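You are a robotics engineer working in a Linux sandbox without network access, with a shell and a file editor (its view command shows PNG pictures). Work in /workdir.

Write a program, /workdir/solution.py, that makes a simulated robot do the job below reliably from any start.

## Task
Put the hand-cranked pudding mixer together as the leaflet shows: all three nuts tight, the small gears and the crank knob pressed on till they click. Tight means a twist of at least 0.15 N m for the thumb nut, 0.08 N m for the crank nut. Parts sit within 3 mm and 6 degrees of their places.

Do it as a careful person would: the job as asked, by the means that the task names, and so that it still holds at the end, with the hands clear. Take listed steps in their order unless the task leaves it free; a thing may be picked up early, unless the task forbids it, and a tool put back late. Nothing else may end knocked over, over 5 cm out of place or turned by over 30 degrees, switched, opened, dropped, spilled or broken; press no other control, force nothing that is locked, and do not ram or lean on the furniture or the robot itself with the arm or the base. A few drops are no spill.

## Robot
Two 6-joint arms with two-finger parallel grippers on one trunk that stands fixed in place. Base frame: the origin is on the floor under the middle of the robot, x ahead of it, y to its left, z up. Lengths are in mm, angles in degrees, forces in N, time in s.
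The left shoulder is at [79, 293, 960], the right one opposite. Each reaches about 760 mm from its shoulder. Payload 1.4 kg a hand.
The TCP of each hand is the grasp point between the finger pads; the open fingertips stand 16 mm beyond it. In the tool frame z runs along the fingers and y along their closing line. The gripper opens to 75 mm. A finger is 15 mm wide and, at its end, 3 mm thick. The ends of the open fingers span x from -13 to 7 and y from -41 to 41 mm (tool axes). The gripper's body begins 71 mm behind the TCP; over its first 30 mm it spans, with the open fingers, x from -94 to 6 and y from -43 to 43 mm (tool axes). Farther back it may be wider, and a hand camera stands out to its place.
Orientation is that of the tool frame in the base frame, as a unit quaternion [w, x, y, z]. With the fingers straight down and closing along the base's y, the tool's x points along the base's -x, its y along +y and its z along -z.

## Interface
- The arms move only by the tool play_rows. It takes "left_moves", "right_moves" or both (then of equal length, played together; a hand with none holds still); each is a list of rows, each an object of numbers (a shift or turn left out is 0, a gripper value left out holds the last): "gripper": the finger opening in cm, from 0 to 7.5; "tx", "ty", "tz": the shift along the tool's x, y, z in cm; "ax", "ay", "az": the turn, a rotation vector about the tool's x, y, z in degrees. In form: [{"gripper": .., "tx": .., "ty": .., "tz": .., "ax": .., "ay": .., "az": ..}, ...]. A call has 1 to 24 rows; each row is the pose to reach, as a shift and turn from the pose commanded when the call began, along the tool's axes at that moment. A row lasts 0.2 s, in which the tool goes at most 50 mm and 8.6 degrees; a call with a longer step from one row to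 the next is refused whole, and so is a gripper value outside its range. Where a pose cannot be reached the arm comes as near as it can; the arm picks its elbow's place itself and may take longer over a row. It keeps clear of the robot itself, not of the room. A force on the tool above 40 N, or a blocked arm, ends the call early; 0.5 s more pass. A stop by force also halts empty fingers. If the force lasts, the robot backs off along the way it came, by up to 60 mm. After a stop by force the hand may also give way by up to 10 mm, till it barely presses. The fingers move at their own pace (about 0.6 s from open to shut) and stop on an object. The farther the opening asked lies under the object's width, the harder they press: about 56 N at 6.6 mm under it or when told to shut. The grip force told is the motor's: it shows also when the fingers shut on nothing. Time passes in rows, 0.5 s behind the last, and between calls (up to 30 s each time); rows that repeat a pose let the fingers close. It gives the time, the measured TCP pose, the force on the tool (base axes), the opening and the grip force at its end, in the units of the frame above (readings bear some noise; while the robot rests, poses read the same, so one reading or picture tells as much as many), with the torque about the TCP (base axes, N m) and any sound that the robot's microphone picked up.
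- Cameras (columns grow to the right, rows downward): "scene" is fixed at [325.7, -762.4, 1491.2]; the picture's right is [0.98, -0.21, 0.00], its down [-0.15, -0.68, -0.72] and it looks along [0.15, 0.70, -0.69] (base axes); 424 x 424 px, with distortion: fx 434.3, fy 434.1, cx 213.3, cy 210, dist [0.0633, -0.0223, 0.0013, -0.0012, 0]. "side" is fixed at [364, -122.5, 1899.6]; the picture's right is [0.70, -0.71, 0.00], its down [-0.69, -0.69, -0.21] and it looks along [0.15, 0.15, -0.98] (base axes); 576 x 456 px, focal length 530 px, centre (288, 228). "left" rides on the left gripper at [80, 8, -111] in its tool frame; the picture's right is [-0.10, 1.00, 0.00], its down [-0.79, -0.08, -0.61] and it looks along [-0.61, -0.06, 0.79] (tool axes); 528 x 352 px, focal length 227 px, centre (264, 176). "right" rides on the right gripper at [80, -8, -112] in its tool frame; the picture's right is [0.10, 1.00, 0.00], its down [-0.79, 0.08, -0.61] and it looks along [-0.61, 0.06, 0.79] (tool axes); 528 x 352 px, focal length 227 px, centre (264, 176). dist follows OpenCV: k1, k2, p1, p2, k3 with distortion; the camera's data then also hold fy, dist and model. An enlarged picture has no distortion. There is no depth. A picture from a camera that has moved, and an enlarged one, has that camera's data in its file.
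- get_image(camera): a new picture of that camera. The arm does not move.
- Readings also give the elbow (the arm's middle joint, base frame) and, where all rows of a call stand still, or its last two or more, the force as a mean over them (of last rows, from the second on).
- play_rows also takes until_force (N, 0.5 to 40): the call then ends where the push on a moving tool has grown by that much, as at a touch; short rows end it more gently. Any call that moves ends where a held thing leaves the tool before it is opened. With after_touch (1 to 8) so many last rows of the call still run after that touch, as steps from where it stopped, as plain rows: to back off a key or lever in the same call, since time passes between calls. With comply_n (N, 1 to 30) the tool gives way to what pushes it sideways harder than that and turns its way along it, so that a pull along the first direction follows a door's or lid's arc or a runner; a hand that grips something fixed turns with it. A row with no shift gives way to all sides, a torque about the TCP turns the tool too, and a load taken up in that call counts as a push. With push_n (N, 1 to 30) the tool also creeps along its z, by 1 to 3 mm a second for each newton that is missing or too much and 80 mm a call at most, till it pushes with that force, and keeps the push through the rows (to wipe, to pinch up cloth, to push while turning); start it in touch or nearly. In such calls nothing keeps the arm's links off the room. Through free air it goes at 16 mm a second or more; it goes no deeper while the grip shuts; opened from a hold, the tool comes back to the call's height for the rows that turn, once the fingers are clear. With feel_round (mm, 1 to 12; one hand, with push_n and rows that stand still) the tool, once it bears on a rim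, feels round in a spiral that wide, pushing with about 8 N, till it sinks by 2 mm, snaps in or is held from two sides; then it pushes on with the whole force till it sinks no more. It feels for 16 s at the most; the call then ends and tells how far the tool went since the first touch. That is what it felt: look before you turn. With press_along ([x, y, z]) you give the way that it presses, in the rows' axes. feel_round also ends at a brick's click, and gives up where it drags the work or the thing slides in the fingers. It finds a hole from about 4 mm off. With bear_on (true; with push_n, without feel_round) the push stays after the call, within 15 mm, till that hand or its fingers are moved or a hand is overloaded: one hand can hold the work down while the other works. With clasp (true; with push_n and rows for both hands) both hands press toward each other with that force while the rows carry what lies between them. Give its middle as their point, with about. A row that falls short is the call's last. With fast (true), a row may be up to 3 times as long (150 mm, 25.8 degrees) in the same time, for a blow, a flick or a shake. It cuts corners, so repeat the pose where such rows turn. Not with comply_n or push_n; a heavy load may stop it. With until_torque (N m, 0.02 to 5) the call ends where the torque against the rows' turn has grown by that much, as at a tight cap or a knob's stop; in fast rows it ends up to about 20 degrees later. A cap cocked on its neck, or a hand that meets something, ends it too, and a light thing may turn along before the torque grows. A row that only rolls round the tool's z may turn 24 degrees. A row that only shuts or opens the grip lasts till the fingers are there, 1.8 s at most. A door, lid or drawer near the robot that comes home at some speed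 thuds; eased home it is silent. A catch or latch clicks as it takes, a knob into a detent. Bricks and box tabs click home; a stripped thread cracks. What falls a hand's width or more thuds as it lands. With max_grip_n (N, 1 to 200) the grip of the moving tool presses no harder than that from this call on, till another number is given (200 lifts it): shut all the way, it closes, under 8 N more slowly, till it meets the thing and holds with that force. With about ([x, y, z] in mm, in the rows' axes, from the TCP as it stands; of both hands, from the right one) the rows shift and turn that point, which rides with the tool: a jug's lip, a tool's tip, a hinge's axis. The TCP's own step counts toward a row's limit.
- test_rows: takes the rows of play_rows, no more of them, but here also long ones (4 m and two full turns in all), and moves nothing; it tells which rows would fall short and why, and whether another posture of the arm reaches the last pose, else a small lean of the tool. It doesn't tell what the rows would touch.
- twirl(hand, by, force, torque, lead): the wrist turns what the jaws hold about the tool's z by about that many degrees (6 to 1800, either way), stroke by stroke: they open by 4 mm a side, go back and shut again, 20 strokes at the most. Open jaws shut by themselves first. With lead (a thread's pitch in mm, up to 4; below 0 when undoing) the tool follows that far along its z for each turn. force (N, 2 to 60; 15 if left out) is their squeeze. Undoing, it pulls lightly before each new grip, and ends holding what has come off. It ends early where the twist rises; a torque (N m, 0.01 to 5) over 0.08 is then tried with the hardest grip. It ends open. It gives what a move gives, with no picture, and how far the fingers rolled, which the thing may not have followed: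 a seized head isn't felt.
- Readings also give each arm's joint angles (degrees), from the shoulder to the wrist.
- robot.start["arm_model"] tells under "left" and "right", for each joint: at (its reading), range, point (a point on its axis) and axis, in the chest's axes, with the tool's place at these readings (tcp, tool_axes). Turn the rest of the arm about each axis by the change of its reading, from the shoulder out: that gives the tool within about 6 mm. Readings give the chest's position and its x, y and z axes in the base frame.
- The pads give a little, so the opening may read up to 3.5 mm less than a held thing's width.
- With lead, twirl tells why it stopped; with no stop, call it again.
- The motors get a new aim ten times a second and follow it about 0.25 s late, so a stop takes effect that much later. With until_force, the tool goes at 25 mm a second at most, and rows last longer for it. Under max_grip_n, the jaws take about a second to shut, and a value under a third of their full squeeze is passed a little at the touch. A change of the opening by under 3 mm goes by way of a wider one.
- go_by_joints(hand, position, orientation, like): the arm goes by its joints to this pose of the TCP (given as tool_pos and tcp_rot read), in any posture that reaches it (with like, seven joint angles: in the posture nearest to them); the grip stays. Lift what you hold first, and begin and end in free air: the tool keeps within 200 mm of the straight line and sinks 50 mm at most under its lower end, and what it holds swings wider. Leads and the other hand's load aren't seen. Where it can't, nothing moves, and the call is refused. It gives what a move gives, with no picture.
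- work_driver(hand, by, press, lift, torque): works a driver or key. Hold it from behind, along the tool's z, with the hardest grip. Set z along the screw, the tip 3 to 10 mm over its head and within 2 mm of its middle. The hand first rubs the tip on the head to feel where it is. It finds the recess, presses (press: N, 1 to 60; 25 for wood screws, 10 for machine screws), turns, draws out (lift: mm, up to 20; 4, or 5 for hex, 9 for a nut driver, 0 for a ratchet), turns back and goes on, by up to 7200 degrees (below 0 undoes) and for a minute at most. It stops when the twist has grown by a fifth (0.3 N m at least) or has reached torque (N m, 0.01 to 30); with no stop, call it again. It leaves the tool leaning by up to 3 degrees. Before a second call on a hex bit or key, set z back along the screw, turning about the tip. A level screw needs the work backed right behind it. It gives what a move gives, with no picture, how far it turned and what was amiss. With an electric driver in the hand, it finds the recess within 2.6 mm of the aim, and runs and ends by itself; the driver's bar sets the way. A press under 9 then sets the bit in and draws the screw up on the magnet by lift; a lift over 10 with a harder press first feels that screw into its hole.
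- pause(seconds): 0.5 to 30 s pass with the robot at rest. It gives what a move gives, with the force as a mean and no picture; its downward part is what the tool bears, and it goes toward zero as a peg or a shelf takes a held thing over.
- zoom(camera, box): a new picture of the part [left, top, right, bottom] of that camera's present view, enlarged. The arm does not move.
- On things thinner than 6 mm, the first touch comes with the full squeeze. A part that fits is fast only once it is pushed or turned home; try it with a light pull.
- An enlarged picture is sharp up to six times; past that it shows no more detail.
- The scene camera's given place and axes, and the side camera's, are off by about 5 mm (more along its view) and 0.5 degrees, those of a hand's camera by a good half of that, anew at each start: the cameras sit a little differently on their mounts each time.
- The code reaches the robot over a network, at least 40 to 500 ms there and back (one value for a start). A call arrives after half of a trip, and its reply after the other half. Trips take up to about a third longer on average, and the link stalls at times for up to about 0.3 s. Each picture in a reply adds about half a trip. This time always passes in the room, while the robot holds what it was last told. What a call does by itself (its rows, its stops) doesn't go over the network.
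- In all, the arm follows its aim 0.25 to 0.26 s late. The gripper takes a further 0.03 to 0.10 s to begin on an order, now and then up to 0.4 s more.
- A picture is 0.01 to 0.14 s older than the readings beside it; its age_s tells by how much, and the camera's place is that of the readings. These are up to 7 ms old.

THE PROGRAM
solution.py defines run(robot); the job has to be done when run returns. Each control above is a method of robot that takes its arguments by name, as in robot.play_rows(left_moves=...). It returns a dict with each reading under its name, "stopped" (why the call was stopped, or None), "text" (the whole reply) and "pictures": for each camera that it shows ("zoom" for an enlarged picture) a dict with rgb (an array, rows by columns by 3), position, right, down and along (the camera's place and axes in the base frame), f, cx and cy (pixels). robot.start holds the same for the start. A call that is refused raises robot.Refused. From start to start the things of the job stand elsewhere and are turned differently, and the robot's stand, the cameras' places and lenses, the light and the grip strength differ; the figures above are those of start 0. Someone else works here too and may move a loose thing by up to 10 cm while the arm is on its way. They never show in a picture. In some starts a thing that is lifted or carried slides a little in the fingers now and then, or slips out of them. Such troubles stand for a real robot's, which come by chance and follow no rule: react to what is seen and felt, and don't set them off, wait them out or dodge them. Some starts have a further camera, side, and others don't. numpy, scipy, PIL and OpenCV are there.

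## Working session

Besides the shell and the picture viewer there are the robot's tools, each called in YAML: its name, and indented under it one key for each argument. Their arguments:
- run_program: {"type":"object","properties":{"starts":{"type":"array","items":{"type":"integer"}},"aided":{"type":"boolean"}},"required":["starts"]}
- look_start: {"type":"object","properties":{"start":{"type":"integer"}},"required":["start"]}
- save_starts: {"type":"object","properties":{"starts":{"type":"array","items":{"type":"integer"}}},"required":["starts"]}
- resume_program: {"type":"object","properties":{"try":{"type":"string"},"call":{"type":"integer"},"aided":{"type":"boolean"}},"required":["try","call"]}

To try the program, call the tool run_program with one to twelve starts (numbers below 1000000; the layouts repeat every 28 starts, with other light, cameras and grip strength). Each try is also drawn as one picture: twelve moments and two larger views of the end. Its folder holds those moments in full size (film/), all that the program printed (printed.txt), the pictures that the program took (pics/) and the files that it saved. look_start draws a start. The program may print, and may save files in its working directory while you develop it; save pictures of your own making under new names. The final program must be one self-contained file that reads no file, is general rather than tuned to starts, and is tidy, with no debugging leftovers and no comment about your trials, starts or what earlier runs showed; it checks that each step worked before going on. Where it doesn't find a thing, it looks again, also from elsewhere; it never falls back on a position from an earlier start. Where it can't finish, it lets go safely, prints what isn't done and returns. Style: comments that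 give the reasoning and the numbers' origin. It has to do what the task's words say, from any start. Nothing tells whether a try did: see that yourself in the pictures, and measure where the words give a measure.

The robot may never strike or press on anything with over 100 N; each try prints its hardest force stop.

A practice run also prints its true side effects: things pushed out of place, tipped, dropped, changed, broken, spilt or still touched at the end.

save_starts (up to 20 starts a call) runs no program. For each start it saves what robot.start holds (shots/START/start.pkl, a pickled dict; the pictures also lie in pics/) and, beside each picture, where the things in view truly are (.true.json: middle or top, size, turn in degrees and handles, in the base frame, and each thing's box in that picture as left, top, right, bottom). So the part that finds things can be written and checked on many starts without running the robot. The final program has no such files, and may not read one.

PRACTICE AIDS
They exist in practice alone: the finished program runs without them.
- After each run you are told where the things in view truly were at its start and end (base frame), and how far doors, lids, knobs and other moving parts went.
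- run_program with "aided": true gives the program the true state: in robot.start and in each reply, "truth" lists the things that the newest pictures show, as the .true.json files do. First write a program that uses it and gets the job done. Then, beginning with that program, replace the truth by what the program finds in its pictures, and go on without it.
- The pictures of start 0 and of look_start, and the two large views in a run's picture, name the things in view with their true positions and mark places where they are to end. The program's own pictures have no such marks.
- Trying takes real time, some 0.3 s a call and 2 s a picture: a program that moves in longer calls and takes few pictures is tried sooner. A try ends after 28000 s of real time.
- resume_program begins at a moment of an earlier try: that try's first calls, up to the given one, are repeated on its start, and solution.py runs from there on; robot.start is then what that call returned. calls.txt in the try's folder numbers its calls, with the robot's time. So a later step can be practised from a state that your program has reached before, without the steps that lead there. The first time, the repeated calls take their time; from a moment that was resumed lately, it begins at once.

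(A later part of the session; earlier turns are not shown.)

run_program:
  starts: [0,1,3,4,6,9,12,13,14,16,18,19]
  aided: true

```text
start 0: the program did not end by itself; ended at 125 s after 115 calls; force stops 0; side effects: none; picture: runs/036_start0/film.png
truly, at the start (base frame, mm): mixer bowl middle [646.0, 94.0, 776.0], turned -92.0 degrees; wire beater middle [671.0, -197.0, 776.0], turned -117.0 degrees; wire beater middle [458.0, -96.0, 776.0], turned 52.0 degrees; gear bridge middle [445.0, 408.0, 751.0], turned -85.0 degrees; large gear middle [659.0, -105.0, 741.0], turned 22.0 degrees; gear cover middle [532.0, -217.0, 735.0], turned 47.0 degrees; crank arm middle [508.0, -391.0, 731.0], turned 119.0 degrees; splash lid middle [539.0, 448.0, 738.0], turned -85.0 degrees; splash lid middle [637.0, 457.0, 738.0], turned -85.0 degrees; small gear middle [419.0, 126.0, 728.0], turned 82.0 degrees; small gear middle [491.0, 91.0, 728.0], turned 157.0 degrees; thumb nut middle [404.0, -22.0, 727.0], turned 54.0 degrees; thumb nut middle [740.0, -190.0, 727.0], turned 170.0 degrees; crank nut middle [462.0, 227.0, 726.0], turned -29.0 degrees; crank knob middle [513.0, 164.0, 738.0], turned -24.0 degrees; grey lid tray middle [550.0, 417.0, 726.0], turned -85.0 degrees
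truly, at the end (base frame, mm): mixer bowl middle [646.0, 94.0, 776.0], turned -92.0 degrees; wire beater middle [671.0, -197.0, 776.0], turned -117.0 degrees; wire beater middle [458.0, -96.0, 776.0], turned 52.0 degrees; gear bridge middle [445.0, 408.0, 751.0], turned -85.0 degrees; large gear middle [659.0, -105.0, 741.0], turned 22.0 degrees; gear cover middle [532.0, -217.0, 735.0], turned 47.0 degrees; crank arm middle [508.0, -391.0, 731.0], turned 119.0 degrees; splash lid middle [539.0, 448.0, 738.0], turned -85.0 degrees; splash lid middle [637.0, 457.0, 738.0], turned -85.0 degrees; small gear middle [419.0, 126.0, 728.0], turned 82.0 degrees; small gear middle [491.0, 91.0, 728.0], turned 157.0 degrees; thumb nut middle [404.0, -22.0, 727.0], turned 54.0 degrees; thumb nut middle [740.0, -190.0, 727.0], turned 170.0 degrees; crank nut middle [462.0, 227.0, 726.0], turned -29.0 degrees; crank knob middle [513.0, 164.0, 738.0], turned -24.0 degrees; grey gear tray middle [548.0, -196.0, 732.0], turned -90.0 degrees

start 1: the program ran to its end; ended at 2059 s after 1189 calls; force stops 8, the hardest at 56 N; side effects: hw half1 is still touched; picture: runs/036_start1/film.png
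truly, at the start (base frame, mm): mixer bowl middle [583.0, 82.0, 776.0], turned 90.0 degrees; wire beater middle [629.0, -239.0, 776.0], turned -36.0 degrees; wire beater middle [574.0, -316.0, 776.0], turned 151.0 degrees; gear bridge middle [434.0, 408.0, 751.0], turned -100.0 degrees; large gear middle [693.0, -168.0, 737.0], turned 94.0 degrees; gear cover middle [417.0, 118.0, 731.0], turned -75.0 degrees; crank arm middle [444.0, -357.0, 731.0], turned -16.0 degrees; splash lid middle [535.0, 422.0, 738.0], turned -100.0 degrees; splash lid middle [632.0, 405.0, 738.0], turned -100.0 degrees; small gear middle [330.0, -124.0, 728.0], turned 159.0 degrees; small gear middle [320.0, -234.0, 728.0], turned 134.0 degrees; thumb nut middle [513.0, -349.0, 727.0], turned -177.0 degrees; thumb nut middle [457.0, -88.0, 731.0], turned -13.0 degrees; crank nut middle [336.0, 192.0, 726.0], turned 10.0 degrees; crank knob middle [563.0, 266.0, 742.0], turned 1.0 degrees; grey lid tray middle [537.0, 389.0, 726.0], turned -100.0 degrees
truly, at the end (base frame, mm): mixer bowl middle [475.0, 488.0, 780.0], turned -86.0 degrees; wire beater middle [478.0, 452.0, 783.0], turned -176.0 degrees; wire beater middle [472.0, 524.0, 783.0], turned 19.0 degrees; gear bridge middle [476.0, 488.0, 841.0], turned 94.0 degrees; large gear middle [476.0, 489.0, 839.0], turned -30.0 degrees; gear cover middle [475.0, 489.0, 833.0], turned -86.0 degrees; crank arm middle [454.0, 500.0, 857.0], turned 152.0 degrees; splash lid middle [410.0, 483.0, 822.0], turned 95.0 degrees; splash lid middle [213.0, 489.0, 977.0], turned -110.0 degrees; small gear middle [478.0, 452.0, 831.0], turned -145.0 degrees; small gear middle [473.0, 524.0, 831.0], turned -101.0 degrees; thumb nut middle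 [467.0, 598.0, 829.0], turned 117.0 degrees; thumb nut middle [484.0, 377.0, 829.0], turned 84.0 degrees; crank nut middle [476.0, 488.0, 864.0], turned 111.0 degrees; crank knob middle [430.0, 512.0, 871.0], turned -147.0 degrees; grey lid tray middle [422.0, 440.0, 726.0], turned -91.0 degrees
Trying again: the left arm was stopped on its way: stopped in row 8 (left hand): the held thing left the tool; the commanded pose is now the measured one.
Trying again: the bowl is not where it was.
Trying again: the left arm was stopped on its way: stopped in row 22 (left hand): the force on the tool passed its limit at 42 N (the readings are from after the stop); the commanded pose is now the measured one.
Trying again: the left arm was stopped on its way: stopped in row 7 (left hand): the force on the tool passed its limit at 49 N (the readings are from after the stop); the commanded pose is now the measured one.
Trying again: the left arm was stopped on its way: stopped in row 6 (left hand): the force on the tool passed its limit at 54 N (the readings are from after the stop); the commanded pose is now the measured one.
Trying again: the left arm was stopped on its way: stopped in row 6 (left hand): the force on the tool passed its limit at 49 N (the readings are from after the stop); the commanded pose is now the measured one.
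Trying again: the left arm was stopped on its way: stopped in row 6 (left hand): the force on the tool passed its limit at 56 N (the readings are from after the stop); the commanded pose is now the measured one.
Trying again: the left arm was stopped on its way: stopped in row 6 (left hand): the force on the tool passed its limit at 56 N (the readings are from after the stop); the commanded pose is now the measured one.
Trying again: the left arm was stopped on its way: stopped in row 6 (left hand): the force on the tool passed its limit at 55 N (the readings are from after the stop); the commanded pose is now the measured one.
Giving up: it went wrong too often. Not fitted: splash lid.
A hand is not quite clear: the left arm was stopped on its way: stopped in row 6 (left hand): the force on the tool passed its limit at 51 N (the readings are from after the stop); the commanded pose is now the measured one.

start 3: the program crashed; ended at 2324 s after 1297 calls; force stops 1, the hardest at 43 N; side effects: hw crank nut is still touched; picture: runs/036_start3/film.png
truly, at the start (base frame, mm): mixer bowl middle [560.0, 86.0, 776.0], turned -92.0 degrees; wire beater middle [307.0, -221.0, 776.0], turned 36.0 degrees; wire beater middle [607.0, -302.0, 772.0], turned 27.0 degrees; gear bridge middle [351.0, 406.0, 751.0], turned -92.0 degrees; large gear middle [375.0, -8.0, 737.0], turned 115.0 degrees; gear cover middle [465.0, -148.0, 735.0], turned 84.0 degrees; crank arm middle [454.0, -262.0, 735.0], turned 175.0 degrees; splash lid middle [449.0, 435.0, 738.0], turned -92.0 degrees; splash lid middle [547.0, 433.0, 738.0], turned -92.0 degrees; small gear middle [286.0, -7.0, 728.0], turned 125.0 degrees; small gear middle [357.0, 172.0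, 728.0], turned 10.0 degrees; thumb nut middle [495.0, -353.0, 727.0], turned 65.0 degrees; thumb nut middle [567.0, -99.0, 731.0], turned 117.0 degrees; crank nut middle [351.0, 93.0, 726.0], turned -70.0 degrees; crank knob middle [415.0, 80.0, 738.0], turned -162.0 degrees; grey gear tray middle [448.0, -196.0, 732.0], turned -90.0 degrees
truly, at the end (base frame, mm): mixer bowl middle [430.0, 54.0, 776.0], turned -103.0 degrees; wire beater middle [422.0, 19.0, 779.0], turned -57.0 degrees; wire beater middle [438.0, 89.0, 779.0], turned 59.0 degrees; gear bridge middle [429.0, 54.0, 837.0], turned -103.0 degrees; large gear middle [430.0, 54.0, 835.0], turned 77.0 degrees; gear cover middle [430.0, 53.0, 829.0], turned 77.0 degrees; crank arm middle [425.0, 31.0, 854.0], turned -102.0 degrees; splash lid middle [449.0, 435.0, 738.0], turned -92.0 degrees; splash lid middle [547.0, 433.0, 738.0], turned -92.0 degrees; small gear middle [422.0, 19.0, 827.0], turned 152.0 degrees; small gear middle [438.0, 89.0, 827.0], turned -32.0 degrees; thumb nut middle [405.0, -54.0, 825.0], turned 145.0 degrees; thumb nut middle [455.0, 162.0, 825.0], turned 127.0 degrees; crank nut middle [429.0, 54.0, 863.0], turned 83.0 degrees; crank knob middle [361.0, 217.0, 738.0], turned -57.0 degrees; grey gear tray middle [452.0, -192.0, 732.0], turned -90.0 degrees
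Trying again: the crank nut is not where it was.
Trying again: the bowl is not where it was.
Trying again: the bowl is not where it was.
Trying again: the crank arm did not stay where it was put down.
Trying again: the crank arm is not where it was.
Trying again: the crank arm does not go on.
Traceback (most recent call last):
  File "solution.py", line 2520, in run
    fitter.persist(left[0])
    ~~~~~~~~~~~~~~^^^^^^^^^
  File "solution.py", line 2504, in persist
    return self.do(step)
           ~~~~~~~^^^^^^
  File "solution.py", line 2465, in do
    self.wind(slack[0], step)
    ~~~~~~~~~^^^^^^^^^^^^^^^^
  File "solution.py", line 2407, in wind
    stopped, height = stroke(height, *((20, 2, 30, step.torque) if stops else (first - last, 7, 14, 0.08)))
                      ~~~~~~^^^^^^^^^^^^^^^^^^^^^^^^^^^^^^^^^^^^^^^^^^^^^^^^^^^^^^^^^^^^^^^^^^^^^^^^^^^^^^^
  File "solution.py", line 2388, in stroke
    stopped, yaw = sweep(first, first - angle, height - 3, pace, until_torque=torque)
                   ~~~~~^^^^^^^^^^^^^^^^^^^^^^^^^^^^^^^^^^^^^^^^^^^^^^^^^^^^^^^^^^^^^
  File "solution.py", line 2372, in sweep
    stopped = arm.play(aims[1:], **options)
  File "solution.py", line 971, in play
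    reply = self.call("play_rows", **{self.name + "_moves": rows}, **options)
  File "solution.py", line 912, in call
    self.take(getattr(self.robot, control)(**arguments))
              ~~~~~~~~~~~~~~~~~~~~~~~~~~~~^^^^^^^^^^^^^
  File "solution.py", line 2548, in g
    if time.time()-T0>LIMIT: debug('OUT OF TIME'); raise SystemError('dev time limit')
                                                   ^^^^^^^^^^^^^^^^^^^^^^^^^^^^^^^^^^^
SystemError: dev time limit

start 4: the program did not end by itself; ended at 175 s after 116 calls; force stops 0; side effects: none; picture: runs/036_start4/film.png
truly, at the start (base frame, mm): mixer bowl middle [455.0, -184.0, 776.0], turned -3.0 degrees; wire beater middle [292.0, -534.0, 772.0], turned 165.0 degrees; wire beater middle [433.0, -377.0, 772.0], turned 99.0 degrees; gear bridge middle [377.0, 83.0, 751.0], turned 88.0 degrees; large gear middle [619.0, -334.0, 737.0], turned -31.0 degrees; gear cover middle [463.0, -533.0, 735.0], turned -90.0 degrees; crank arm middle [372.0, -493.0, 735.0], turned -142.0 degrees; splash lid middle [455.0, 112.0, 738.0], turned -91.0 degrees; splash lid middle [553.0, 110.0, 738.0], turned -91.0 degrees; small gear middle [666.0, -502.0, 728.0], turned 9.0 degrees; small gear middle [432.0, -750.0, 728.0], turned -37.0 degrees; thumb nut middle [282.0, -470.0, 727.0], turned 14.0 degrees; thumb nut middle [396.0, -664.0, 731.0], turned -126.0 degrees; crank nut middle [278.0, -112.0, 726.0], turned 133.0 degrees; crank knob middle [654.0, -35.0, 738.0], turned -11.0 degrees; grey lid tray middle [462.0, 79.0, 726.0], turned -91.0 degrees
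truly, at the end (base frame, mm): mixer bowl middle [455.0, -184.0, 776.0], turned -3.0 degrees; wire beater middle [292.0, -534.0, 772.0], turned 165.0 degrees; wire beater middle [433.0, -377.0, 772.0], turned 99.0 degrees; gear bridge middle [377.0, 83.0, 751.0], turned 88.0 degrees; large gear middle [619.0, -334.0, 737.0], turned -31.0 degrees; gear cover middle [463.0, -533.0, 735.0], turned -90.0 degrees; crank arm middle [372.0, -493.0, 735.0], turned -142.0 degrees; splash lid middle [455.0, 112.0, 738.0], turned -91.0 degrees; splash lid middle [553.0, 110.0, 738.0], turned -91.0 degrees; small gear middle [666.0, -502.0, 728.0], turned 9.0 degrees; small gear middle [432.0, -750.0, 728.0], turned -37.0 degrees; thumb nut middle [282.0, -470.0, 727.0], turned 14.0 degrees; thumb nut middle [396.0, -664.0, 731.0], turned -126.0 degrees; crank nut middle [278.0, -112.0, 726.0], turned 133.0 degrees; crank knob middle [654.0, -35.0, 738.0], turned -11.0 degrees; grey gear tray middle [448.0, -546.0, 732.0], turned -90.0 degrees

start 6: the program ran to its end; ended at 477 s after 307 calls; force stops 0; side effects: none; picture: runs/036_start6/film.png
truly, at the start (base frame, mm): mixer bowl middle [606.0, 5.0, 776.0], turned -91.0 degrees; wire beater middle [431.0, -142.0, 772.0], turned -117.0 degrees; wire beater middle [767.0, -191.0, 772.0], turned 80.0 degrees; gear bridge middle [413.0, 309.0, 751.0], turned -91.0 degrees; large gear middle [399.0, -33.0, 737.0], turned 155.0 degrees; gear cover middle [549.0, -288.0, 735.0], turned -108.0 degrees; crank arm middle [431.0, -340.0, 735.0], turned 85.0 degrees; splash lid middle [510.0, 340.0, 738.0], turned -91.0 degrees; splash lid middle [608.0, 339.0, 738.0], turned -91.0 degrees;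 small gear middle [450.0, 102.0, 728.0], turned 128.0 degrees; small gear middle [638.0, -459.0, 728.0], turned -74.0 degrees; thumb nut middle [459.0, -523.0, 727.0], turned -163.0 degrees; thumb nut middle [361.0, -293.0, 727.0], turned 175.0 degrees; crank nut middle [734.0, 184.0, 726.0], turned -149.0 degrees; crank knob middle [705.0, 246.0, 738.0], turned 49.0 degrees; grey lid tray middle [518.0, 308.0, 726.0], turned -91.0 degrees
truly, at the end (base frame, mm): mixer bowl middle [420.0, 51.0, 776.0], turned -121.0 degrees; wire beater middle [401.0, 20.0, 779.0], turned 179.0 degrees; wire beater middle [767.0, -191.0, 772.0], turned 80.0 degrees; gear bridge middle [413.0, 309.0, 751.0], turned -91.0 degrees; large gear middle [523.0, 226.0, 741.0], turned 170.0 degrees; gear cover middle [549.0, -288.0, 735.0], turned -108.0 degrees; crank arm middle [431.0, -340.0, 735.0], turned 85.0 degrees; splash lid middle [510.0, 340.0, 738.0], turned -91.0 degrees; splash lid middle [608.0, 339.0, 738.0], turned -91.0 degrees; small gear middle [601.0, 220.0, 732.0], turned -172.0 degrees; small gear middle [638.0, -459.0, 728.0], turned -74.0 degrees; thumb nut middle [459.0, -523.0, 727.0], turned -163.0 degrees; thumb nut middle [361.0, -293.0, 727.0], turned 175.0 degrees; crank nut middle [734.0, 184.0, 726.0], turned -149.0 degrees; crank knob middle [705.0, 246.0, 738.0], turned 49.0 degrees; grey lid tray middle [518.0, 308.0, 726.0], turned -91.0 degrees
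Trying again: no hand can take the beater.
Trying again: there is no place within reach for the bowl.
Trying again: there is no place within reach for the bowl.
Trying again: there is no place within reach for the bowl.
Trying again: there is no place within reach for the bowl.
Trying again: there is no place within reach for the bowl.
Trying again: there is no place within reach for the bowl.
Trying again: there is no place within reach for the bowl.
Giving up: it went wrong too often. Not fitted: beater, bridge, thumb nut, small gear, large gear, cover, crank arm, crank nut, crank knob, splash lid.

start 9: the program ran to its end; ended at 1039 s after 593 calls; force stops 0; side effects: none; picture: runs/036_start9/film.png
truly, at the start (base frame, mm): mixer bowl middle [548.0, 144.0, 776.0], turned -90.0 degrees; wire beater middle [278.0, -175.0, 772.0], turned -96.0 degrees; wire beater middle [602.0, -286.0, 772.0], turned 134.0 degrees; gear bridge middle [323.0, 428.0, 751.0], turned -85.0 degrees; large gear middle [326.0, 154.0, 737.0], turned -65.0 degrees; gear cover middle [443.0, -131.0, 735.0], turned -93.0 degrees; crank arm middle [382.0, 73.0, 731.0], turned 13.0 degrees; splash lid middle [418.0, 467.0, 738.0], turned -85.0 degrees; splash lid middle [515.0, 476.0, 738.0], turned -85.0 degrees; small gear middle [321.0, 16.0, 728.0], turned -173.0 degrees; small gear middle [388.0, -312.0, 728.0], turned -46.0 degrees; thumb nut middle [375.0, -110.0, 731.0], turned 51.0 degrees; thumb nut middle [503.0, -332.0, 727.0], turned 124.0 degrees; crank nut middle [413.0, 232.0, 726.0], turned -13.0 degrees; crank knob middle [654.0, 333.0, 738.0], turned -17.0 degrees; grey gear tray middle [448.0, -146.0, 732.0], turned -90.0 degrees
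truly, at the end (base frame, mm): mixer bowl middle [447.0, 81.0, 776.0], turned -112.0 degrees; wire beater middle [461.0, 115.0, 779.0], turned -158.0 degrees; wire beater middle [433.0, 48.0, 779.0], turned 173.0 degrees; gear bridge middle [446.0, 82.0, 837.0], turned -112.0 degrees; large gear middle [446.0, 360.0, 741.0], turned -20.0 degrees; gear cover middle [443.0, -131.0, 735.0], turned -93.0 degrees; crank arm middle [345.0, 198.0, 731.0], turned -137.0 degrees; splash lid middle [418.0, 467.0, 738.0], turned -85.0 degrees; splash lid middle [515.0, 476.0, 738.0], turned -85.0 degrees; small gear middle [321.0, 16.0, 728.0], turned -173.0 degrees; small gear middle [388.0, -312.0, 728.0], turned -46.0 degrees; thumb nut middle [489.0, 184.0, 825.0], turned 162.0 degrees; thumb nut middle [404.0, -21.0, 825.0], turned 152.0 degrees; crank nut middle [413.0, 232.0, 726.0], turned -13.0 degrees; crank knob middle [654.0, 333.0, 738.0], turned -17.0 degrees; grey lid tray middle [428.0, 436.0, 726.0], turned -85.0 degrees
Trying again: the bowl is not where it was.
Trying again: the bowl is not where it was.
Trying again: the bowl is not where it was.
Trying again: the bowl is not where it was.
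Trying again: no hand can turn the thumb nut.
Trying again: no hand can turn the thumb nut.
Trying again: no hand can turn the thumb nut.
Trying again: no hand can turn the thumb nut.
Giving up: it went wrong too often. Not fitted: thumb nut, small gear, large gear, cover, crank arm, crank nut, crank knob, splash lid.

start 12: the program ran to its end; ended at 1942 s after 1101 calls; force stops 0; side effects: none; picture: runs/036_start12/film.png
truly, at the start (base frame, mm): mixer bowl middle [641.0, 50.0, 776.0], turned -89.0 degrees; wire beater middle [483.0, -36.0, 772.0], turned 100.0 degrees; wire beater middle [377.0, -423.0, 772.0], turned 27.0 degrees; gear bridge middle [464.0, 353.0, 751.0], turned -87.0 degrees; large gear middle [562.0, -334.0, 741.0], turned -134.0 degrees; gear cover middle [385.0, 35.0, 731.0], turned -94.0 degrees; crank arm middle [461.0, -450.0, 731.0], turned -75.0 degrees; splash lid middle [563.0, 407.0, 739.0], turned 92.0 degrees; splash lid middle [657.0, 396.0, 738.0], turned -87.0 degrees; small gear middle [453.0, 151.0, 728.0], turned -115.0 degrees; small gear middle [484.0, -201.0, 732.0], turned 17.0 degrees; thumb nut middle [632.0, -412.0, 727.0], turned -149.0 degrees; thumb nut middle [516.0, -156.0, 731.0], turned -103.0 degrees; crank nut middle [499.0, 170.0, 726.0], turned -172.0 degrees; crank knob middle [493.0, 22.0, 738.0], turned 74.0 degrees; grey gear tray middle [548.0, -246.0, 732.0], turned -90.0 degrees
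truly, at the end (base frame, mm): mixer bowl middle [401.0, 45.0, 776.0], turned -98.0 degrees; wire beater middle [407.0, 81.0, 779.0], turned 6.0 degrees; wire beater middle [396.0, 9.0, 779.0], turned 157.0 degrees; gear bridge middle [401.0, 45.0, 837.0], turned -98.0 degrees; large gear middle [400.0, 45.0, 835.0], turned -94.0 degrees; gear cover middle [401.0, 45.0, 829.0], turned -98.0 degrees; crank arm middle [403.0, 69.0, 854.0], turned 83.0 degrees; splash lid middle [337.0, 55.0, 818.0], turned 82.0 degrees; splash lid middle [464.0, 35.0, 818.0], turned -98.0 degrees; small gear middle [396.0, 9.0, 827.0], turned -173.0 degrees; small gear middle [407.0, 81.0, 827.0], turned 52.0 degrees; thumb nut middle [417.0, 155.0, 825.0], turned -53.0 degrees; thumb nut middle [385.0, -65.0, 825.0], turned 149.0 degrees; crank nut middle [401.0, 45.0, 860.0], turned 168.0 degrees; crank knob middle [407.0, 96.0, 868.0], turned 168.0 degrees
Trying again: the beater is just out of reach in this grip.
Trying again: the bowl is not where it was.
The mixer is put together.

start 13: the program ran to its end; ended at 374 s after 259 calls; force stops 0; side effects: hw bowl on the floor; picture: runs/036_start13/film.png
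truly, at the start (base frame, mm): mixer bowl middle [580.0, 7.0, 776.0], turned -94.0 degrees; wire beater middle [624.0, -183.0, 776.0], turned 81.0 degrees; wire beater middle [625.0, -373.0, 776.0], turned 39.0 degrees; gear bridge middle [409.0, 324.0, 751.0], turned -88.0 degrees; large gear middle [407.0, -18.0, 737.0], turned -76.0 degrees; gear cover middle [498.0, -251.0, 735.0], turned -90.0 degrees; crank arm middle [363.0, -454.0, 731.0], turned -5.0 degrees; splash lid middle [505.0, 360.0, 738.0], turned -88.0 degrees; splash lid middle [603.0, 364.0, 738.0], turned -88.0 degrees; small gear middle [366.0, -89.0, 728.0], turned -119.0 degrees; small gear middle [413.0, -177.0, 732.0], turned -2.0 degrees; thumb nut middle [482.0, -355.0, 731.0], turned -95.0 degrees; thumb nut middle [314.0, -382.0, 727.0], turned -32.0 degrees; crank nut middle [318.0, 175.0, 726.0], turned 91.0 degrees; crank knob middle [400.0, 125.0, 738.0], turned 155.0 degrees; grey gear tray middle [498.0, -296.0, 732.0], turned -90.0 degrees
truly, at the end (base frame, mm): mixer bowl middle [336.0, 51.0, 56.0], turned -94.0 degrees; wire beater middle [624.0, -183.0, 776.0], turned 81.0 degrees; wire beater middle [625.0, -372.0, 776.0], turned 39.0 degrees; gear bridge middle [409.0, 324.0, 751.0], turned -88.0 degrees; large gear middle [401.0, -342.0, 741.0], turned -151.0 degrees; gear cover middle [498.0, -251.0, 735.0], turned -90.0 degrees; crank arm middle [363.0, -454.0, 731.0], turned -5.0 degrees; splash lid middle [505.0, 360.0, 738.0], turned -88.0 degrees; splash lid middle [603.0, 364.0, 738.0], turned -88.0 degrees; small gear middle [402.0, -262.0, 732.0], turned -150.0 degrees; small gear middle [413.0, -177.0, 732.0], turned -2.0 degrees; thumb nut middle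 [482.0, -355.0, 731.0], turned -95.0 degrees; thumb nut middle [314.0, -382.0, 727.0], turned -32.0 degrees; crank nut middle [318.0, 175.0, 726.0], turned 91.0 degrees; crank knob middle [400.0, 125.0, 738.0], turned 155.0 degrees; grey lid tray middle [514.0, 328.0, 726.0], turned -88.0 degrees
Trying again: the bowl is not where it was.
Trying again: the beater did not stay where it was put down.
Trying again: the bowl is not to be found.
Trying again: the bowl is not to be found.
Trying again: the bowl is not to be found.
Trying again: the bowl is not to be found.
Trying again: the bowl is not to be found.
Trying again: the bowl is not to be found.
Giving up: it went wrong too often. Not fitted: beater, bridge, thumb nut, small gear, large gear, cover, crank arm, crank nut, crank knob, splash lid.

start 14: the program ran to its end; ended at 558 s after 327 calls; force stops 0; side effects: none; picture: runs/036_start14/film.png
truly, at the start (base frame, mm): mixer bowl middle [609.0, 151.0, 776.0], turned -91.0 degrees; wire beater middle [576.0, -20.0, 776.0], turned -171.0 degrees; wire beater middle [640.0, -219.0, 776.0], turned 7.0 degrees; gear bridge middle [421.0, 443.0, 751.0], turned -89.0 degrees; large gear middle [416.0, -43.0, 741.0], turned -132.0 degrees; gear cover middle [498.0, -101.0, 735.0], turned -90.0 degrees; crank arm middle [386.0, -239.0, 735.0], turned -44.0 degrees; splash lid middle [442.0, 190.0, 734.0], turned -89.0 degrees; splash lid middle [616.0, 478.0, 738.0], turned -89.0 degrees; small gear middle [342.0, 95.0, 728.0], turned -167.0 degrees; small gear middle [447.0, -363.0, 728.0], turned -178.0 degrees; thumb nut middle [530.0, -371.0, 727.0], turned -89.0 degrees; thumb nut middle [562.0, -207.0, 731.0], turned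 -165.0 degrees; crank nut middle [364.0, 188.0, 726.0], turned 83.0 degrees; crank knob middle [458.0, 43.0, 738.0], turned -20.0 degrees; grey lid tray middle [526.0, 445.0, 726.0], turned -89.0 degrees
truly, at the end (base frame, mm): mixer bowl middle [614.0, 247.0, 776.0], turned -30.0 degrees; wire beater middle [583.0, 265.0, 779.0], turned -135.0 degrees; wire beater middle [645.0, 229.0, 779.0], turned 45.0 degrees; gear bridge middle [417.0, 453.0, 751.0], turned -87.0 degrees; large gear middle [416.0, -43.0, 741.0], turned -132.0 degrees; gear cover middle [498.0, -101.0, 735.0], turned -90.0 degrees; crank arm middle [386.0, -239.0, 735.0], turned -44.0 degrees; splash lid middle [442.0, 190.0, 734.0], turned -89.0 degrees; splash lid middle [611.0, 495.0, 738.0], turned -87.0 degrees; small gear middle [342.0, 95.0, 728.0], turned -167.0 degrees; small gear middle [447.0, -363.0, 728.0], turned -178.0 degrees; thumb nut middle [530.0, -371.0, 727.0], turned -89.0 degrees; thumb nut middle [562.0, -207.0, 731.0], turned -165.0 degrees; crank nut middle [364.0, 188.0, 726.0], turned 83.0 degrees; crank knob middle [458.0, 43.0, 738.0], turned -20.0 degrees; grey lid tray middle [522.0, 459.0, 726.0], turned -87.0 degrees
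Trying again: no hand can take the bridge.
Trying again: there is no place within reach for the bowl.
Trying again: there is no place within reach for the bowl.
Trying again: there is no place within reach for the bowl.
Trying again: there is no place within reach for the bowl.
Trying again: there is no place within reach for the bowl.
Trying again: there is no place within reach for the bowl.
Trying again: there is no place within reach for the bowl.
Giving up: it went wrong too often. Not fitted: bridge, thumb nut, small gear, large gear, cover, crank arm, crank nut, crank knob, splash lid.

start 16: the program did not end by itself; ended at 223 s after 176 calls; force stops 0; side effects: none; picture: runs/036_start16/film.png
truly, at the start (base frame, mm): mixer bowl middle [584.0, 59.0, 776.0], turned -86.0 degrees; wire beater middle [660.0, -218.0, 772.0], turned -168.0 degrees; wire beater middle [633.0, -327.0, 776.0], turned 107.0 degrees; gear bridge middle [408.0, 351.0, 751.0], turned -86.0 degrees; large gear middle [426.0, 61.0, 737.0], turned -96.0 degrees; gear cover middle [517.0, -225.0, 735.0], turned -57.0 degrees; crank arm middle [613.0, -457.0, 731.0], turned -93.0 degrees; splash lid middle [502.0, 390.0, 738.0], turned -86.0 degrees; splash lid middle [600.0, 397.0, 738.0], turned -86.0 degrees; small gear middle [312.0, -181.0, 728.0], turned -59.0 degrees; small gear middle [393.0, -5.0, 728.0], turned 111.0 degrees; thumb nut middle [323.0, -280.0, 727.0], turned -2.0 degrees; thumb nut middle [375.0, -54.0, 727.0], turned 143.0 degrees; crank nut middle [319.0, 347.0, 726.0], turned -68.0 degrees; crank knob middle [351.0, 114.0, 738.0], turned 157.0 degrees; grey lid tray middle [512.0, 358.0, 726.0], turned -86.0 degrees
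truly, at the end (base frame, mm): mixer bowl middle [584.0, 59.0, 776.0], turned -86.0 degrees; wire beater middle [660.0, -218.0, 772.0], turned -168.0 degrees; wire beater middle [633.0, -327.0, 776.0], turned 107.0 degrees; gear bridge middle [408.0, 351.0, 751.0], turned -86.0 degrees; large gear middle [426.0, 61.0, 737.0], turned -96.0 degrees; gear cover middle [517.0, -225.0, 735.0], turned -57.0 degrees; crank arm middle [613.0, -457.0, 731.0], turned -93.0 degrees; splash lid middle [502.0, 390.0, 738.0], turned -86.0 degrees; splash lid middle [600.0, 397.0, 738.0], turned -86.0 degrees; small gear middle [312.0, -181.0, 728.0], turned -59.0 degrees; small gear middle [393.0, -5.0, 728.0], turned 111.0 degrees; thumb nut middle [323.0, -280.0, 727.0], turned -2.0 degrees; thumb nut middle [375.0, -54.0, 727.0], turned 143.0 degrees; crank nut middle [319.0, 347.0, 726.0], turned -68.0 degrees; crank knob middle [351.0, 114.0, 738.0], turned 157.0 degrees; grey gear tray middle [498.0, -246.0, 732.0], turned -90.0 degrees

start 18: the program did not end by itself; ended at 144 s after 117 calls; force stops 0; side effects: none; picture: runs/036_start18/film.png
truly, at the start (base frame, mm): mixer bowl middle [598.0, 194.0, 776.0], turned -90.0 degrees; wire beater middle [568.0, -322.0, 772.0], turned 87.0 degrees; wire beater middle [447.0, -258.0, 772.0], turned 100.0 degrees; gear bridge middle [399.0, 537.0, 751.0], turned -101.0 degrees; large gear middle [468.0, -92.0, 741.0], turned -131.0 degrees; gear cover middle [354.0, 224.0, 731.0], turned 101.0 degrees; crank arm middle [392.0, 6.0, 735.0], turned 177.0 degrees; splash lid middle [500.0, 549.0, 738.0], turned -101.0 degrees; splash lid middle [596.0, 530.0, 738.0], turned -101.0 degrees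; small gear middle [496.0, -32.0, 732.0], turned 86.0 degrees; small gear middle [715.0, -43.0, 728.0], turned 67.0 degrees; thumb nut middle [542.0, -193.0, 731.0], turned -63.0 degrees; thumb nut middle [381.0, -139.0, 731.0], turned -167.0 degrees; crank nut middle [443.0, 217.0, 726.0], turned 59.0 degrees; crank knob middle [456.0, 309.0, 738.0], turned 150.0 degrees; grey lid tray middle [502.0, 517.0, 726.0], turned -101.0 degrees
truly, at the end (base frame, mm): mixer bowl middle [598.0, 194.0, 776.0], turned -90.0 degrees; wire beater middle [568.0, -322.0, 772.0], turned 87.0 degrees; wire beater middle [447.0, -258.0, 772.0], turned 100.0 degrees; gear bridge middle [399.0, 537.0, 751.0], turned -101.0 degrees; large gear middle [468.0, -92.0, 741.0], turned -131.0 degrees; gear cover middle [354.0, 224.0, 731.0], turned 101.0 degrees; crank arm middle [392.0, 6.0, 735.0], turned 177.0 degrees; splash lid middle [500.0, 549.0, 738.0], turned -101.0 degrees; splash lid middle [596.0, 530.0, 738.0], turned -101.0 degrees; small gear middle [496.0, -32.0, 732.0], turned 86.0 degrees; small gear middle [715.0, -43.0, 728.0], turned 67.0 degrees; thumb nut middle [542.0, -193.0, 731.0], turned -63.0 degrees; thumb nut middle [381.0, -139.0, 731.0], turned -167.0 degrees; crank nut middle [443.0, 217.0, 726.0], turned 59.0 degrees; crank knob middle [456.0, 309.0, 738.0], turned 150.0 degrees; grey gear tray middle [498.0, -96.0, 732.0], turned -90.0 degrees

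start 19: the program did not end by itself; ended at 168 s after 116 calls; force stops 0; side effects: none; picture: runs/036_start19/film.png
truly, at the start (base frame, mm): mixer bowl middle [595.0, 201.0, 776.0], turned -90.0 degrees; wire beater middle [577.0, -249.0, 772.0], turned -125.0 degrees; wire beater middle [439.0, -238.0, 772.0], turned 94.0 degrees; gear bridge middle [371.0, 497.0, 751.0], turned -92.0 degrees; large gear middle [364.0, 88.0, 737.0], turned -163.0 degrees; gear cover middle [498.0, -51.0, 735.0], turned -90.0 degrees; crank arm middle [407.0, -151.0, 735.0], turned -57.0 degrees; splash lid middle [470.0, 525.0, 738.0], turned -92.0 degrees; splash lid middle [586.0, 517.0, 738.0], turned 91.0 degrees; small gear middle [453.0, 295.0, 728.0], turned -8.0 degrees; small gear middle [467.0, 134.0, 728.0], turned 114.0 degrees; thumb nut middle [710.0, -109.0, 727.0], turned 25.0 degrees; thumb nut middle [316.0, -86.0, 727.0], turned -63.0 degrees; crank nut middle [513.0, 402.0, 730.0], turned 173.0 degrees; crank knob middle [369.0, 274.0, 738.0], turned -140.0 degrees; grey gear tray middle [498.0, -96.0, 732.0], turned -90.0 degrees
truly, at the end (base frame, mm): mixer bowl middle [595.0, 201.0, 776.0], turned -90.0 degrees; wire beater middle [577.0, -249.0, 772.0], turned -125.0 degrees; wire beater middle [439.0, -238.0, 772.0], turned 94.0 degrees; gear bridge middle [371.0, 497.0, 751.0], turned -92.0 degrees; large gear middle [364.0, 88.0, 737.0], turned -163.0 degrees; gear cover middle [498.0, -51.0, 735.0], turned -90.0 degrees; crank arm middle [407.0, -151.0, 735.0], turned -57.0 degrees; splash lid middle [470.0, 525.0, 738.0], turned -92.0 degrees; splash lid middle [586.0, 517.0, 738.0], turned 91.0 degrees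; small gear middle [453.0, 295.0, 728.0], turned -8.0 degrees; small gear middle [467.0, 134.0, 728.0], turned 114.0 degrees; thumb nut middle [710.0, -109.0, 727.0], turned 25.0 degrees; thumb nut middle [316.0, -86.0, 727.0], turned -63.0 degrees; crank nut middle [513.0, 402.0, 730.0], turned 173.0 degrees; crank knob middle [369.0, 274.0, 738.0], turned -140.0 degrees; grey gear tray middle [498.0, -96.0, 732.0], turned -90.0 degrees
```

```bash
cd /workdir; dmesg 2>/dev/null | tail -5; cat /sys/fs/cgroup/memory.events 2>/dev/null; cat /sys/fs/cgroup/memory.max 2>/dev/null; free -m; for s in 0 4 16 18 19; do tail -n 2 runs/036_start$s/debug.txt | cut -c1-150; cat runs/036_start$s/printed.txt | tail -3; tail -1 runs/036_start$s/calls.txt; done; cat dev/log.sh; df -h /workdir | tail -1; du -sh runs
```

```text
               total        used        free      shared  buff/cache   available
Mem:            3984         325        3712          13         141        3659
Swap:              0           0           0
  seen tray 0.38 [888. 189. 720.] 100 SPARE
  seen tray 0.36 [837. 462. 720.] 8 SPARE
115 124.7 s zoom
mount 0.85 [-3.7   1.4   6.06  0.32 -0.06  0.63]
[-9.87 -0.29  0.64  0.08 -0.66  0.    0.22  0.34 -0.23 -1.58 -1.65  0.98  0.    0.03  0.01  0.29  0.71  0.   -0.09  0.01  0.  ] [0.9 0.8 0.6 0.4 1.2 0
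116 174.6 s zoom
  seen holder tube 0.47 [ 311. -184.  720.] 0 SPARE
  seen bridge 0.36 [834. -86. 720.] 0 
176 222.5 s zoom
  seen splash lid 0.47 [857. 477. 720.] -180 SPARE
  seen cover 0.42 [267. -68. 720.] 90 SPARE
117 144.2 s zoom
  seen tray 0.5 [434. 190. 720.] 0 SPARE
  seen tray 0.4 [447. 179. 720.] 90 SPARE
116 168.0 s zoom
#!/bin/bash
# log.sh run_start  -> the main events
grep -E "^(FETCH|ASIDE|WORKPLACE|BOWL|TROUBLE|   truth|SURVEY|SEATED|WIND|THE END|bearer|== STATE trouble|Traceback)|STUCK" runs/$1/debug.txt | awk '/^STUCK/{n++;next}{if(n)print "  stuck x" n; n=0; print}' | sed 's/  */ /g; s/\[ /[/g; s/ \]/]/g' | cut -c1-${2:-200}
/dev/vda        252G  4.5G   77G   6% /
3.0G	runs
```

```bash
cd /workdir; cat src/68_detect.py; cat src/30_view.py
```

```text
# ======================================================================================
# Where in some views a kind of thing may stand
# ======================================================================================

@functools.lru_cache(None)
def usual_outline(kind, azimuth, slant):
    """The edges, about the kind's middle, that show from a camera's usual distance in that direction.

    Their weights are dealt into columns by the way they run in the picture: a mere line then
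    agrees with one column only."""
    R = rot([0, 0, azimuth]) @ rot([0, slant, 0])
    eye = kind.middle + 330 * R @ UP
    points, tangents, weights = kind.shape.edges(eye)
    shown = np.flatnonzero(~kind.shape.hides(eye, points))
    ways = np.round(np.arctan2(tangents @ R[:, 1], tangents @ R[:, 0]) / (math.pi / 4)) % 4
    columns = [shown[ways[shown] == way] for way in range(4)]
    columns = [some for some in columns if weights[some].sum() > 0.05 * weights[shown].sum()]
    rows = [some[np.linspace(0, len(some) - 1, 64 // len(columns)).astype(int)] for some in columns]
    dealt = np.kron(np.eye(len(rows)), np.ones((len(rows[0]), 1)))
    rows = np.concatenate(rows)
    return points[rows] - kind.middle, tangents[rows], dealt * weights[rows, None]


def standing_out(view, middles, kind):
    """How much (0 to 1) a squat part there would differ in colour from all round it, the same way."""
    scales = view.f / view.local(middles)[:, 2]
    image = np.log(view.blurred(2.5) + 12)
    pixels, rays = view.pixels(middles)[:, None], scales[:, None, None] * ring(1, 12)
    inner = sample(image, pixels + 0.55 * kind.extent * rays)
    outer = sample(image, pixels + (math.hypot(kind.extent, kind.height / 2) + 5) * rays)
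    steps = inner - outer
    steps -= 0.6 * steps.mean(2, keepdims=True)     # shadows alter the brightness, and hardly the hue
    alike = np.sort((steps * unit(steps.mean(1, keepdims=True))).sum(2), 1)[:, 2].clip(0)
    return alike / (alike + 0.25)


def guesses(views, kind, area, floors, known, count):
    """The upright poses within the area (x0, x1, y0, y1) whose outlines agree best with what the
    known (shape, pose) things leave unexplained in the views."""
    step = float(np.clip(kind.extent / 8, 2.5, 10))
    turns = math.ceil(math.radians(kind.period) * kind.extent / step / 1.5) if kind.period > 60 else 1
    yaws = np.arange(turns) * kind.period / turns
    xs, ys = np.arange(area[0], area[1], step), np.arange(area[2], area[3], step)
    places = np.stack(np.meshgrid(xs, ys, [0.0], indexing="ij"), -1).reshape(-1, 3)
    places[:, 2] = floors.under(places)
    total, weight = np.zeros((turns, len(xs), len(ys)), np.float32), np.zeros(len(places))
    for view in views:
        view, middles = view.without(known), places + kind.height / 2 * UP
        sights = view.eye - middles
        slants = np.degrees(np.arccos(unit(sights)[:, 2]))
        shown, near = np.zeros(len(places)), np.flatnonzero(slants < 62)
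        for aside in at_height(ring(0.6 * kind.extent, 5), 0):
            u, v = view.pixels(middles[near] + aside).T
            inside = (u >= 0) & (u < view.size[0]) & (v >= 0) & (v < view.size[1])
            shown[near[inside]] += view.free[v[inside].astype(int), u[inside].astype(int)] / 5
        shown = shown > (0.5 if kind.extent < 60 else 0.3)
        # Places that are seen from nearly the same direction share one outline.
        azimuths = np.degrees(np.arctan2(sights[:, 1], sights[:, 0]))
        groups = np.round(np.c_[azimuths / 20, slants / 12]).astype(int)
        scores = np.zeros((turns, len(places)), np.float32)
        for azimuth, slant in np.unique(groups[shown], axis=0):
            members = np.flatnonzero(shown & (groups == (azimuth, slant)).all(1))
            for k, yaw in enumerate(yaws):
                poses = np.tile(upright([0, 0, 0], yaw), (len(members), 1, 1))
                poses[:, :3, 3] = places[members]
                edges = usual_outline(kind, round(azimuth - yaw / 20) % 18 * 20, int(slant) * 12)
                shares = view.agreement(edges, poses, 0.6 * step)
                scores[k, members] = np.exp(np.log(np.maximum(shares, 0.02)).mean(1))
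        if kind.period <= 60 and shown.any():
            scores[0, shown] += 0.5 * standing_out(view, middles[shown], kind)
        # The views disagree by some millimetres, so each may have its best place a little aside.
        width = 2 * round(3.5 / step) + 1
        total += maximum_filter(scores.reshape(total.shape), (1, width, width))
        weight += maximum_filter(shown.reshape(total.shape[1:]), width).ravel()
    total = total.reshape(turns, -1)
    poses = np.tile(np.eye(4), (len(places), 1, 1))
    poses[:, :3, 3], poses[:, :3, :3] = places, np.array([rot([0, 0, yaw]) for yaw in yaws])[total.argmax(0)]
    best = peaks(poses, total.max(0) / (weight + 0.7), count, max(12.0, 0.15 * kind.extent))
    return [T @ pose(-kind.middle) for T, _ in best]


def overlap(a, b):
    """Whether two things can't both be there. Anything may stand on a tray."""
    if (a.kind is TRAY) != (b.kind is TRAY) or norm((a.T - b.T)[:2, 3]) > 400:
        return False
    outlines = [apply(thing.T, thing.kind.rim)[:, :2].astype(np.float32) for thing in (a, b)]
    outlines = [cv2.convexHull(outline) for outline in outlines]
    return cv2.intersectConvexConvex(*outlines)[0] > 0.25 * min(map(cv2.contourArea, outlines))


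# ======================================================================================
# Pictures, and fitting shapes to their edges
# ======================================================================================

def sample(image, pixels):
    grid = np.asarray(pixels, np.float32).reshape(len(pixels), -1, 2)
    values = cv2.remap(image, grid, None, cv2.INTER_LINEAR, borderMode=cv2.BORDER_REPLICATE)
    return values.reshape(np.shape(pixels)[:-1] + image.shape[2:])


class View:
    """A picture with the pose T of its camera (x right, y down, z along the view)."""

    def __init__(self, picture, T=None, cover=()):
        self.rgb = np.asarray(picture["rgb"])
        self.size = np.array(self.rgb.shape[1::-1])
        self.f = float(picture["f"])
        self.centre = np.array([picture["cx"], picture["cy"]]) - 0.5     # pixel middles
        if picture.get("dist") is not None:
            lens = np.array([[self.f, 0, self.centre[0]], [0, self.f, self.centre[1]], [0, 0, 1]])
            self.rgb = cv2.undistort(self.rgb, lens, np.array(picture["dist"], float))
        self.told = camera_pose(picture)
        self.T = self.told if T is None else T
        self.cover = list(cover)        # (shape, pose in the camera's frame): the own hand
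        self.free = None                # if given: 1 for the pixels that no known thing explains
        self._blurred = {}

    @property
    def eye(self):
        return self.T[:3, 3]

    def moved(self, T):
        """The same picture, taken as from another pose, with nothing known to hide it."""
        view = copy.copy(self)
        view.T, view.cover = T, []
        return view

    def without(self, things):
        """The same view, with the hand and the (shape, pose) things blotted out of its grain."""
        view = copy.copy(self)
        view.free, view._blurred = np.ones(self.rgb.shape[:2], np.float32), {}
        for shape, T in [(shape, self.T @ T) for shape, T in self.cover] + list(things):
            for corners in shape.hulls:
                corners = apply(T, corners)
                # A tray's floor has no edges of its own, and parts stand on it.
                if self.local(corners)[:, 2].min() > 20 and corners[:, 2].max() > TABLE + 6:
                    outline = cv2.convexHull(self.pixels(corners).round().astype(np.int32))
                    cv2.fillConvexPoly(view.free, outline, 0)
                    cv2.polylines(view.free, [outline], True, 0, 9)     # allows for 3 mm of error
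        return view

    def frame(self, points, margin):
        """A box to enlarge that holds the points; six times is the most that gains detail."""
        pixels = self.pixels(points)
        low, high = pixels.min(0), pixels.max(0)
        share = ((high - low + 2 * margin * self.scale(np.mean(points, 0))) / self.size).max()
        size = np.round(self.size * np.clip(share, 1 / 6, 1))
        corner = np.clip(np.round((low + high - size) / 2), 0, self.size - size)
        return np.r_[corner, corner + size].astype(int).tolist()

    def local(self, points):
        return (points - self.eye) @ self.T[:3, :3]

    def pixels(self, points):
        local = self.local(np.asarray(points, float))
        return self.f * local[..., :2] / np.maximum(local[..., 2:], 1.0) + self.centre

    def rays(self, pixels):
        flat = (np.asarray(pixels, float) - self.centre) / self.f
        return np.concatenate([flat, np.ones_like(flat[..., :1])], -1) @ self.T[:3, :3].T

    def on_plane(self, pixels, z):
        rays = self.rays(pixels)
        return self.eye + rays * (z - self.eye[2]) / np.minimum(rays[..., 2:], -1e-3)

    def scale(self, point):
        """Pixels to the mm at that point."""
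        return self.f / max(self.local(np.asarray(point, float))[2], 40.0)

    def shows(self, points, things=(), margin=3):
        """Which points are in the picture and not behind the hand or the (shape, pose) things."""
        pixels = self.pixels(points)
        shown = ((pixels > margin) & (pixels < self.size - 1 - margin)).all(1)
        shown &= self.local(points)[:, 2] > 20
        blockers = [(shape, self.T @ T, 1.2) for shape, T in self.cover]
        for shape, T, grow in blockers + [(shape, T, 0.0) for shape, T in things]:
            back = inv(T)
            shown[shown] = ~shape.hides(apply(back, self.eye), apply(back, points[shown]), grow)
        return shown

    def blurred(self, sigma):
        if sigma not in self._blurred:
            self._blurred[sigma] = cv2.GaussianBlur(self.rgb.astype(np.float32), (0, 0), sigma)
        return self._blurred[sigma]

    def grain(self, sigma):
        """Edge strength times (cos, sin) of twice the edge's angle, spread by `sigma` pixels.

        Clutter averages out to nothing in such a map, while an outline adds up."""
        if ("grain", sigma) not in self._blurred:
            image = self.blurred(0.8)
            gx, gy = (cv2.Sobel(image, cv2.CV_32F, *d, scale=0.25) for d in ((1, 0), (0, 1)))
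            level = (image.mean(2) + 25) ** 2
            parts = np.dstack([(gx * gx - gy * gy).sum(2), 2 * (gx * gy).sum(2)]) / level[..., None]
            parts /= np.linalg.norm(parts, axis=2, keepdims=True) + 0.15 ** 2
            if self.free is not None:
                parts *= self.free[..., None]
            self._blurred["grain", sigma] = cv2.GaussianBlur(parts, (0, 0), sigma) * math.hypot(1, sigma / 1.4)
        return self._blurred["grain", sigma]

    def agreement(self, edges, poses, blur, most=160):
        """For each pose: how well the picture's grain follows the edges (own frame), within `blur` mm.
        With several columns of weights, there is a score for each."""
        if len(edges[0]) < 8 or not len(poses):
            return np.zeros(len(poses))
        some = np.linspace(0, len(edges[0]) - 1, min(most, len(edges[0]))).astype(int)
        points, tangents, weights = (part[some].astype(np.float32) for part in edges)
        local = (inv(self.T) @ poses).astype(np.float32)
        x, y, z = (local[:, k, :3] @ points.T + local[:, k, 3:] for k in range(3))
        dx, dy, dz = (local[:, k, :3] @ tangents.T for k in range(3))
        z = np.maximum(z, 20)
        x, y = x / z, y / z
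        dx, dy = dx - x * dz, dy - y * dz
        u, v = (np.float32(self.f) * part + np.float32(mid) for part, mid in zip((x, y), self.centre))
        sigma = np.clip(blur * self.f / max(float(np.median(local[:, 2, 3])), 40), 1, 24)
        image = self.grain(round(1.4 ** round(math.log(sigma, 1.4))))       # a few widths serve for all
        grain = np.concatenate([cv2.remap(image, u[k:k + 30000], v[k:k + 30000], cv2.INTER_LINEAR)
                                for k in range(0, len(u), 30000)])      # remap's limit is 32767 rows
        match = (grain[..., 0] * (dy * dy - dx * dx) - grain[..., 1] * 2 * dx * dy) / (dx * dx + dy * dy + 1e-9)
        return np.minimum(match, 1) @ weights / (weights.sum(0) + 1e-9)

    def outline(self, shape, T, things=()):
        """The shape's visible edge samples (own frame): points, tangents, weights."""
        points, tangents, weights = shape.edges(apply(inv(T), self.eye))
        shown = self.shows(apply(T, points), [(shape, T), *things])
        return points[shown], tangents[shown], weights[shown]

    def across(self, points, tangents):
        """Pixels of edge points, and unit vectors across the edge there."""
        pixels = self.pixels(points)
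        along = unit(self.pixels(points + 0.1 * tangents) - pixels)
        return pixels, np.stack([-along[..., 1], along[..., 0]], -1)

    def steps_near(self, pixels, normals, reach, keep=4):
        """The strongest colour steps within `reach` pixels across each edge sample.

        Returns their offsets in pixels and their strengths (0 to 1). Strength is contrast
        relative to the brightness there, so that shade and sunlight count alike."""
        stride = max(1, round(reach / 14))
        offsets = np.arange(-math.ceil(reach / stride) - 2, math.ceil(reach / stride) + 3) * stride
        line = pixels[:, None] + offsets[:, None] * normals[:, None]
        along = np.stack([normals[:, 1], -normals[:, 0]], 1)[:, None] * 1.5 * stride
        image = self.blurred(0.7 * stride)
        before, middle, after = (sample(image, line + k * along) for k in (-1, 0, 1))
        profile = (before + middle + after) / 3
        slope = np.linalg.norm(profile[:, 2:] - profile[:, :-2], axis=2)
        askew = np.linalg.norm(after - before, axis=2)[:, 1:-1] / 1.5
        contrast = np.maximum(slope - askew, 0) / (profile[:, 1:-1].mean(2) + 25)
        left, peak, right = slope[:, :-2], slope[:, 1:-1], slope[:, 2:]
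        strength = contrast[:, 1:-1] ** 2 / (contrast[:, 1:-1] ** 2 + 0.12 ** 2)
        strength *= (peak >= left) & (peak > right)
        place = offsets[2:-2] + stride * (right - left) / (2 * np.maximum(2 * peak - left - right, 1e-3))
        best = np.argsort(-strength, 1)[:, :keep]
        return np.take_along_axis(place, best, 1), np.take_along_axis(strength, best, 1)


def camera_pose(picture):
    axes = np.c_[picture["right"], picture["down"], picture["along"]]
    return pose(picture["position"], Rotation.from_matrix(axes).as_matrix())


class Fit:
    """A fitted pose T, the share `score` of its visible edges that the pictures bear out,
    their length `seen` in mm, and the information matrix `info` (mm, degrees) of T."""

    def __init__(self, T, score=0.0, seen=0.0, info=None):
        self.T, self.score, self.seen = T, score, seen
        self.info = np.zeros((6, 6)) if info is None else info


def edge_terms(view, shape, T, things, reach):
    """For the visible samples: how each moves across its edge per step of T (pixels), the
    picture's steps near it, their strengths, the sample's weight, and pixels to the mm."""
    points, tangents, weights = view.outline(shape, T, things)
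    if len(points) < 4:
        return None
    points = apply(T, points)
    pixels, normals = view.across(points, tangents @ T[:3, :3].T)
    local = view.local(points)
    scale = view.f / local[:, 2]
    sway = np.c_[normals, -(normals * local[:, :2]).sum(1) / local[:, 2]] * scale[:, None]
    sway = sway @ view.T[:3, :3].T
    rows = np.c_[sway, np.radians(np.cross(points - T[:3, 3], sway))]
    offsets, strengths = view.steps_near(pixels, normals, max(3.0, reach * np.median(scale)))
    return rows, offsets, strengths, weights, scale


def fit(views, shape, T, spread, things=(), reach=2.0, anchor=None):
    """Draw the shape from pose T onto the edges in the views.

    `spread` holds six standard deviations (or their covariance) round `anchor` (T if left
    out); `reach` is how far in mm the edges may lie from where T puts them."""
    spread = np.asarray(spread, float)
    prior = np.linalg.inv(spread) if spread.ndim == 2 else np.diag(spread ** -2.0)
    anchor = T if anchor is None else anchor
    reaches = [reach]
    while reaches[-1] > 0.7:
        reaches.append(reaches[-1] / 2.2)
    for reach in reaches + reaches[-1:]:
        terms = [t for t in (edge_terms(v, shape, T, things, reach) for v in views) if t]
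        if not terms:
            return Fit(T)
        rows, offsets, strengths, weights, scale = map(np.concatenate, zip(*terms))
        step, pull = np.zeros(6), gap(anchor, T)
        for width in (0.6, 0.5, 0.4, 0.3, 0.3, 0.3):
            # Each sample is shared among its steps by their nearness; 0.15 stands for "none".
            sigma = np.maximum(width * reach * scale, 0.7)
            miss = offsets - (rows @ step)[:, None]
            like = strengths * np.exp(-0.5 * (miss / sigma[:, None]) ** 2)
            share = like / (like.sum(1, keepdims=True) + 0.15) * (weights / sigma ** 2)[:, None]
            info = rows.T @ (rows * share.sum(1)[:, None])
            step = np.linalg.solve(info + prior, rows.T @ (share * offsets).sum(1) + prior @ pull)
        T = nudged(T, step)
    miss = (offsets - (rows @ step)[:, None]) / np.maximum(0.3 * scale, 0.9)[:, None]
    borne = (strengths * np.exp(-0.5 * miss ** 2)).max(1)
    return Fit(T, float(borne @ weights / weights.sum()), weights.sum() * shape.pitch, info)


def poses_at(xs, ys, zs, yaws):
    """Upright poses on a grid."""
    x, y, z, yaw = (part.ravel() for part in np.meshgrid(xs, ys, zs, np.radians(yaws)))
    poses = np.tile(np.eye(4), (len(x), 1, 1))
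    poses[:, :3, 3] = np.c_[x, y, z]
    poses[:, 0, 0], poses[:, 1, 0] = np.cos(yaw), np.sin(yaw)
    poses[:, 1, 1], poses[:, 0, 1] = np.cos(yaw), -np.sin(yaw)
    return poses


def peaks(poses, scores, count, apart):
    """The best poses that lie at least `apart` mm from each other, with their scores."""
    found, scores = [], scores.copy()
    while len(found) < count and len(scores) and scores.max() > 0:
        best = scores.argmax()
        found.append((poses[best], scores[best]))
        scores[np.linalg.norm(poses[:, :3, 3] - poses[best, :3, 3], axis=1) < apart] = 0
    return found
```

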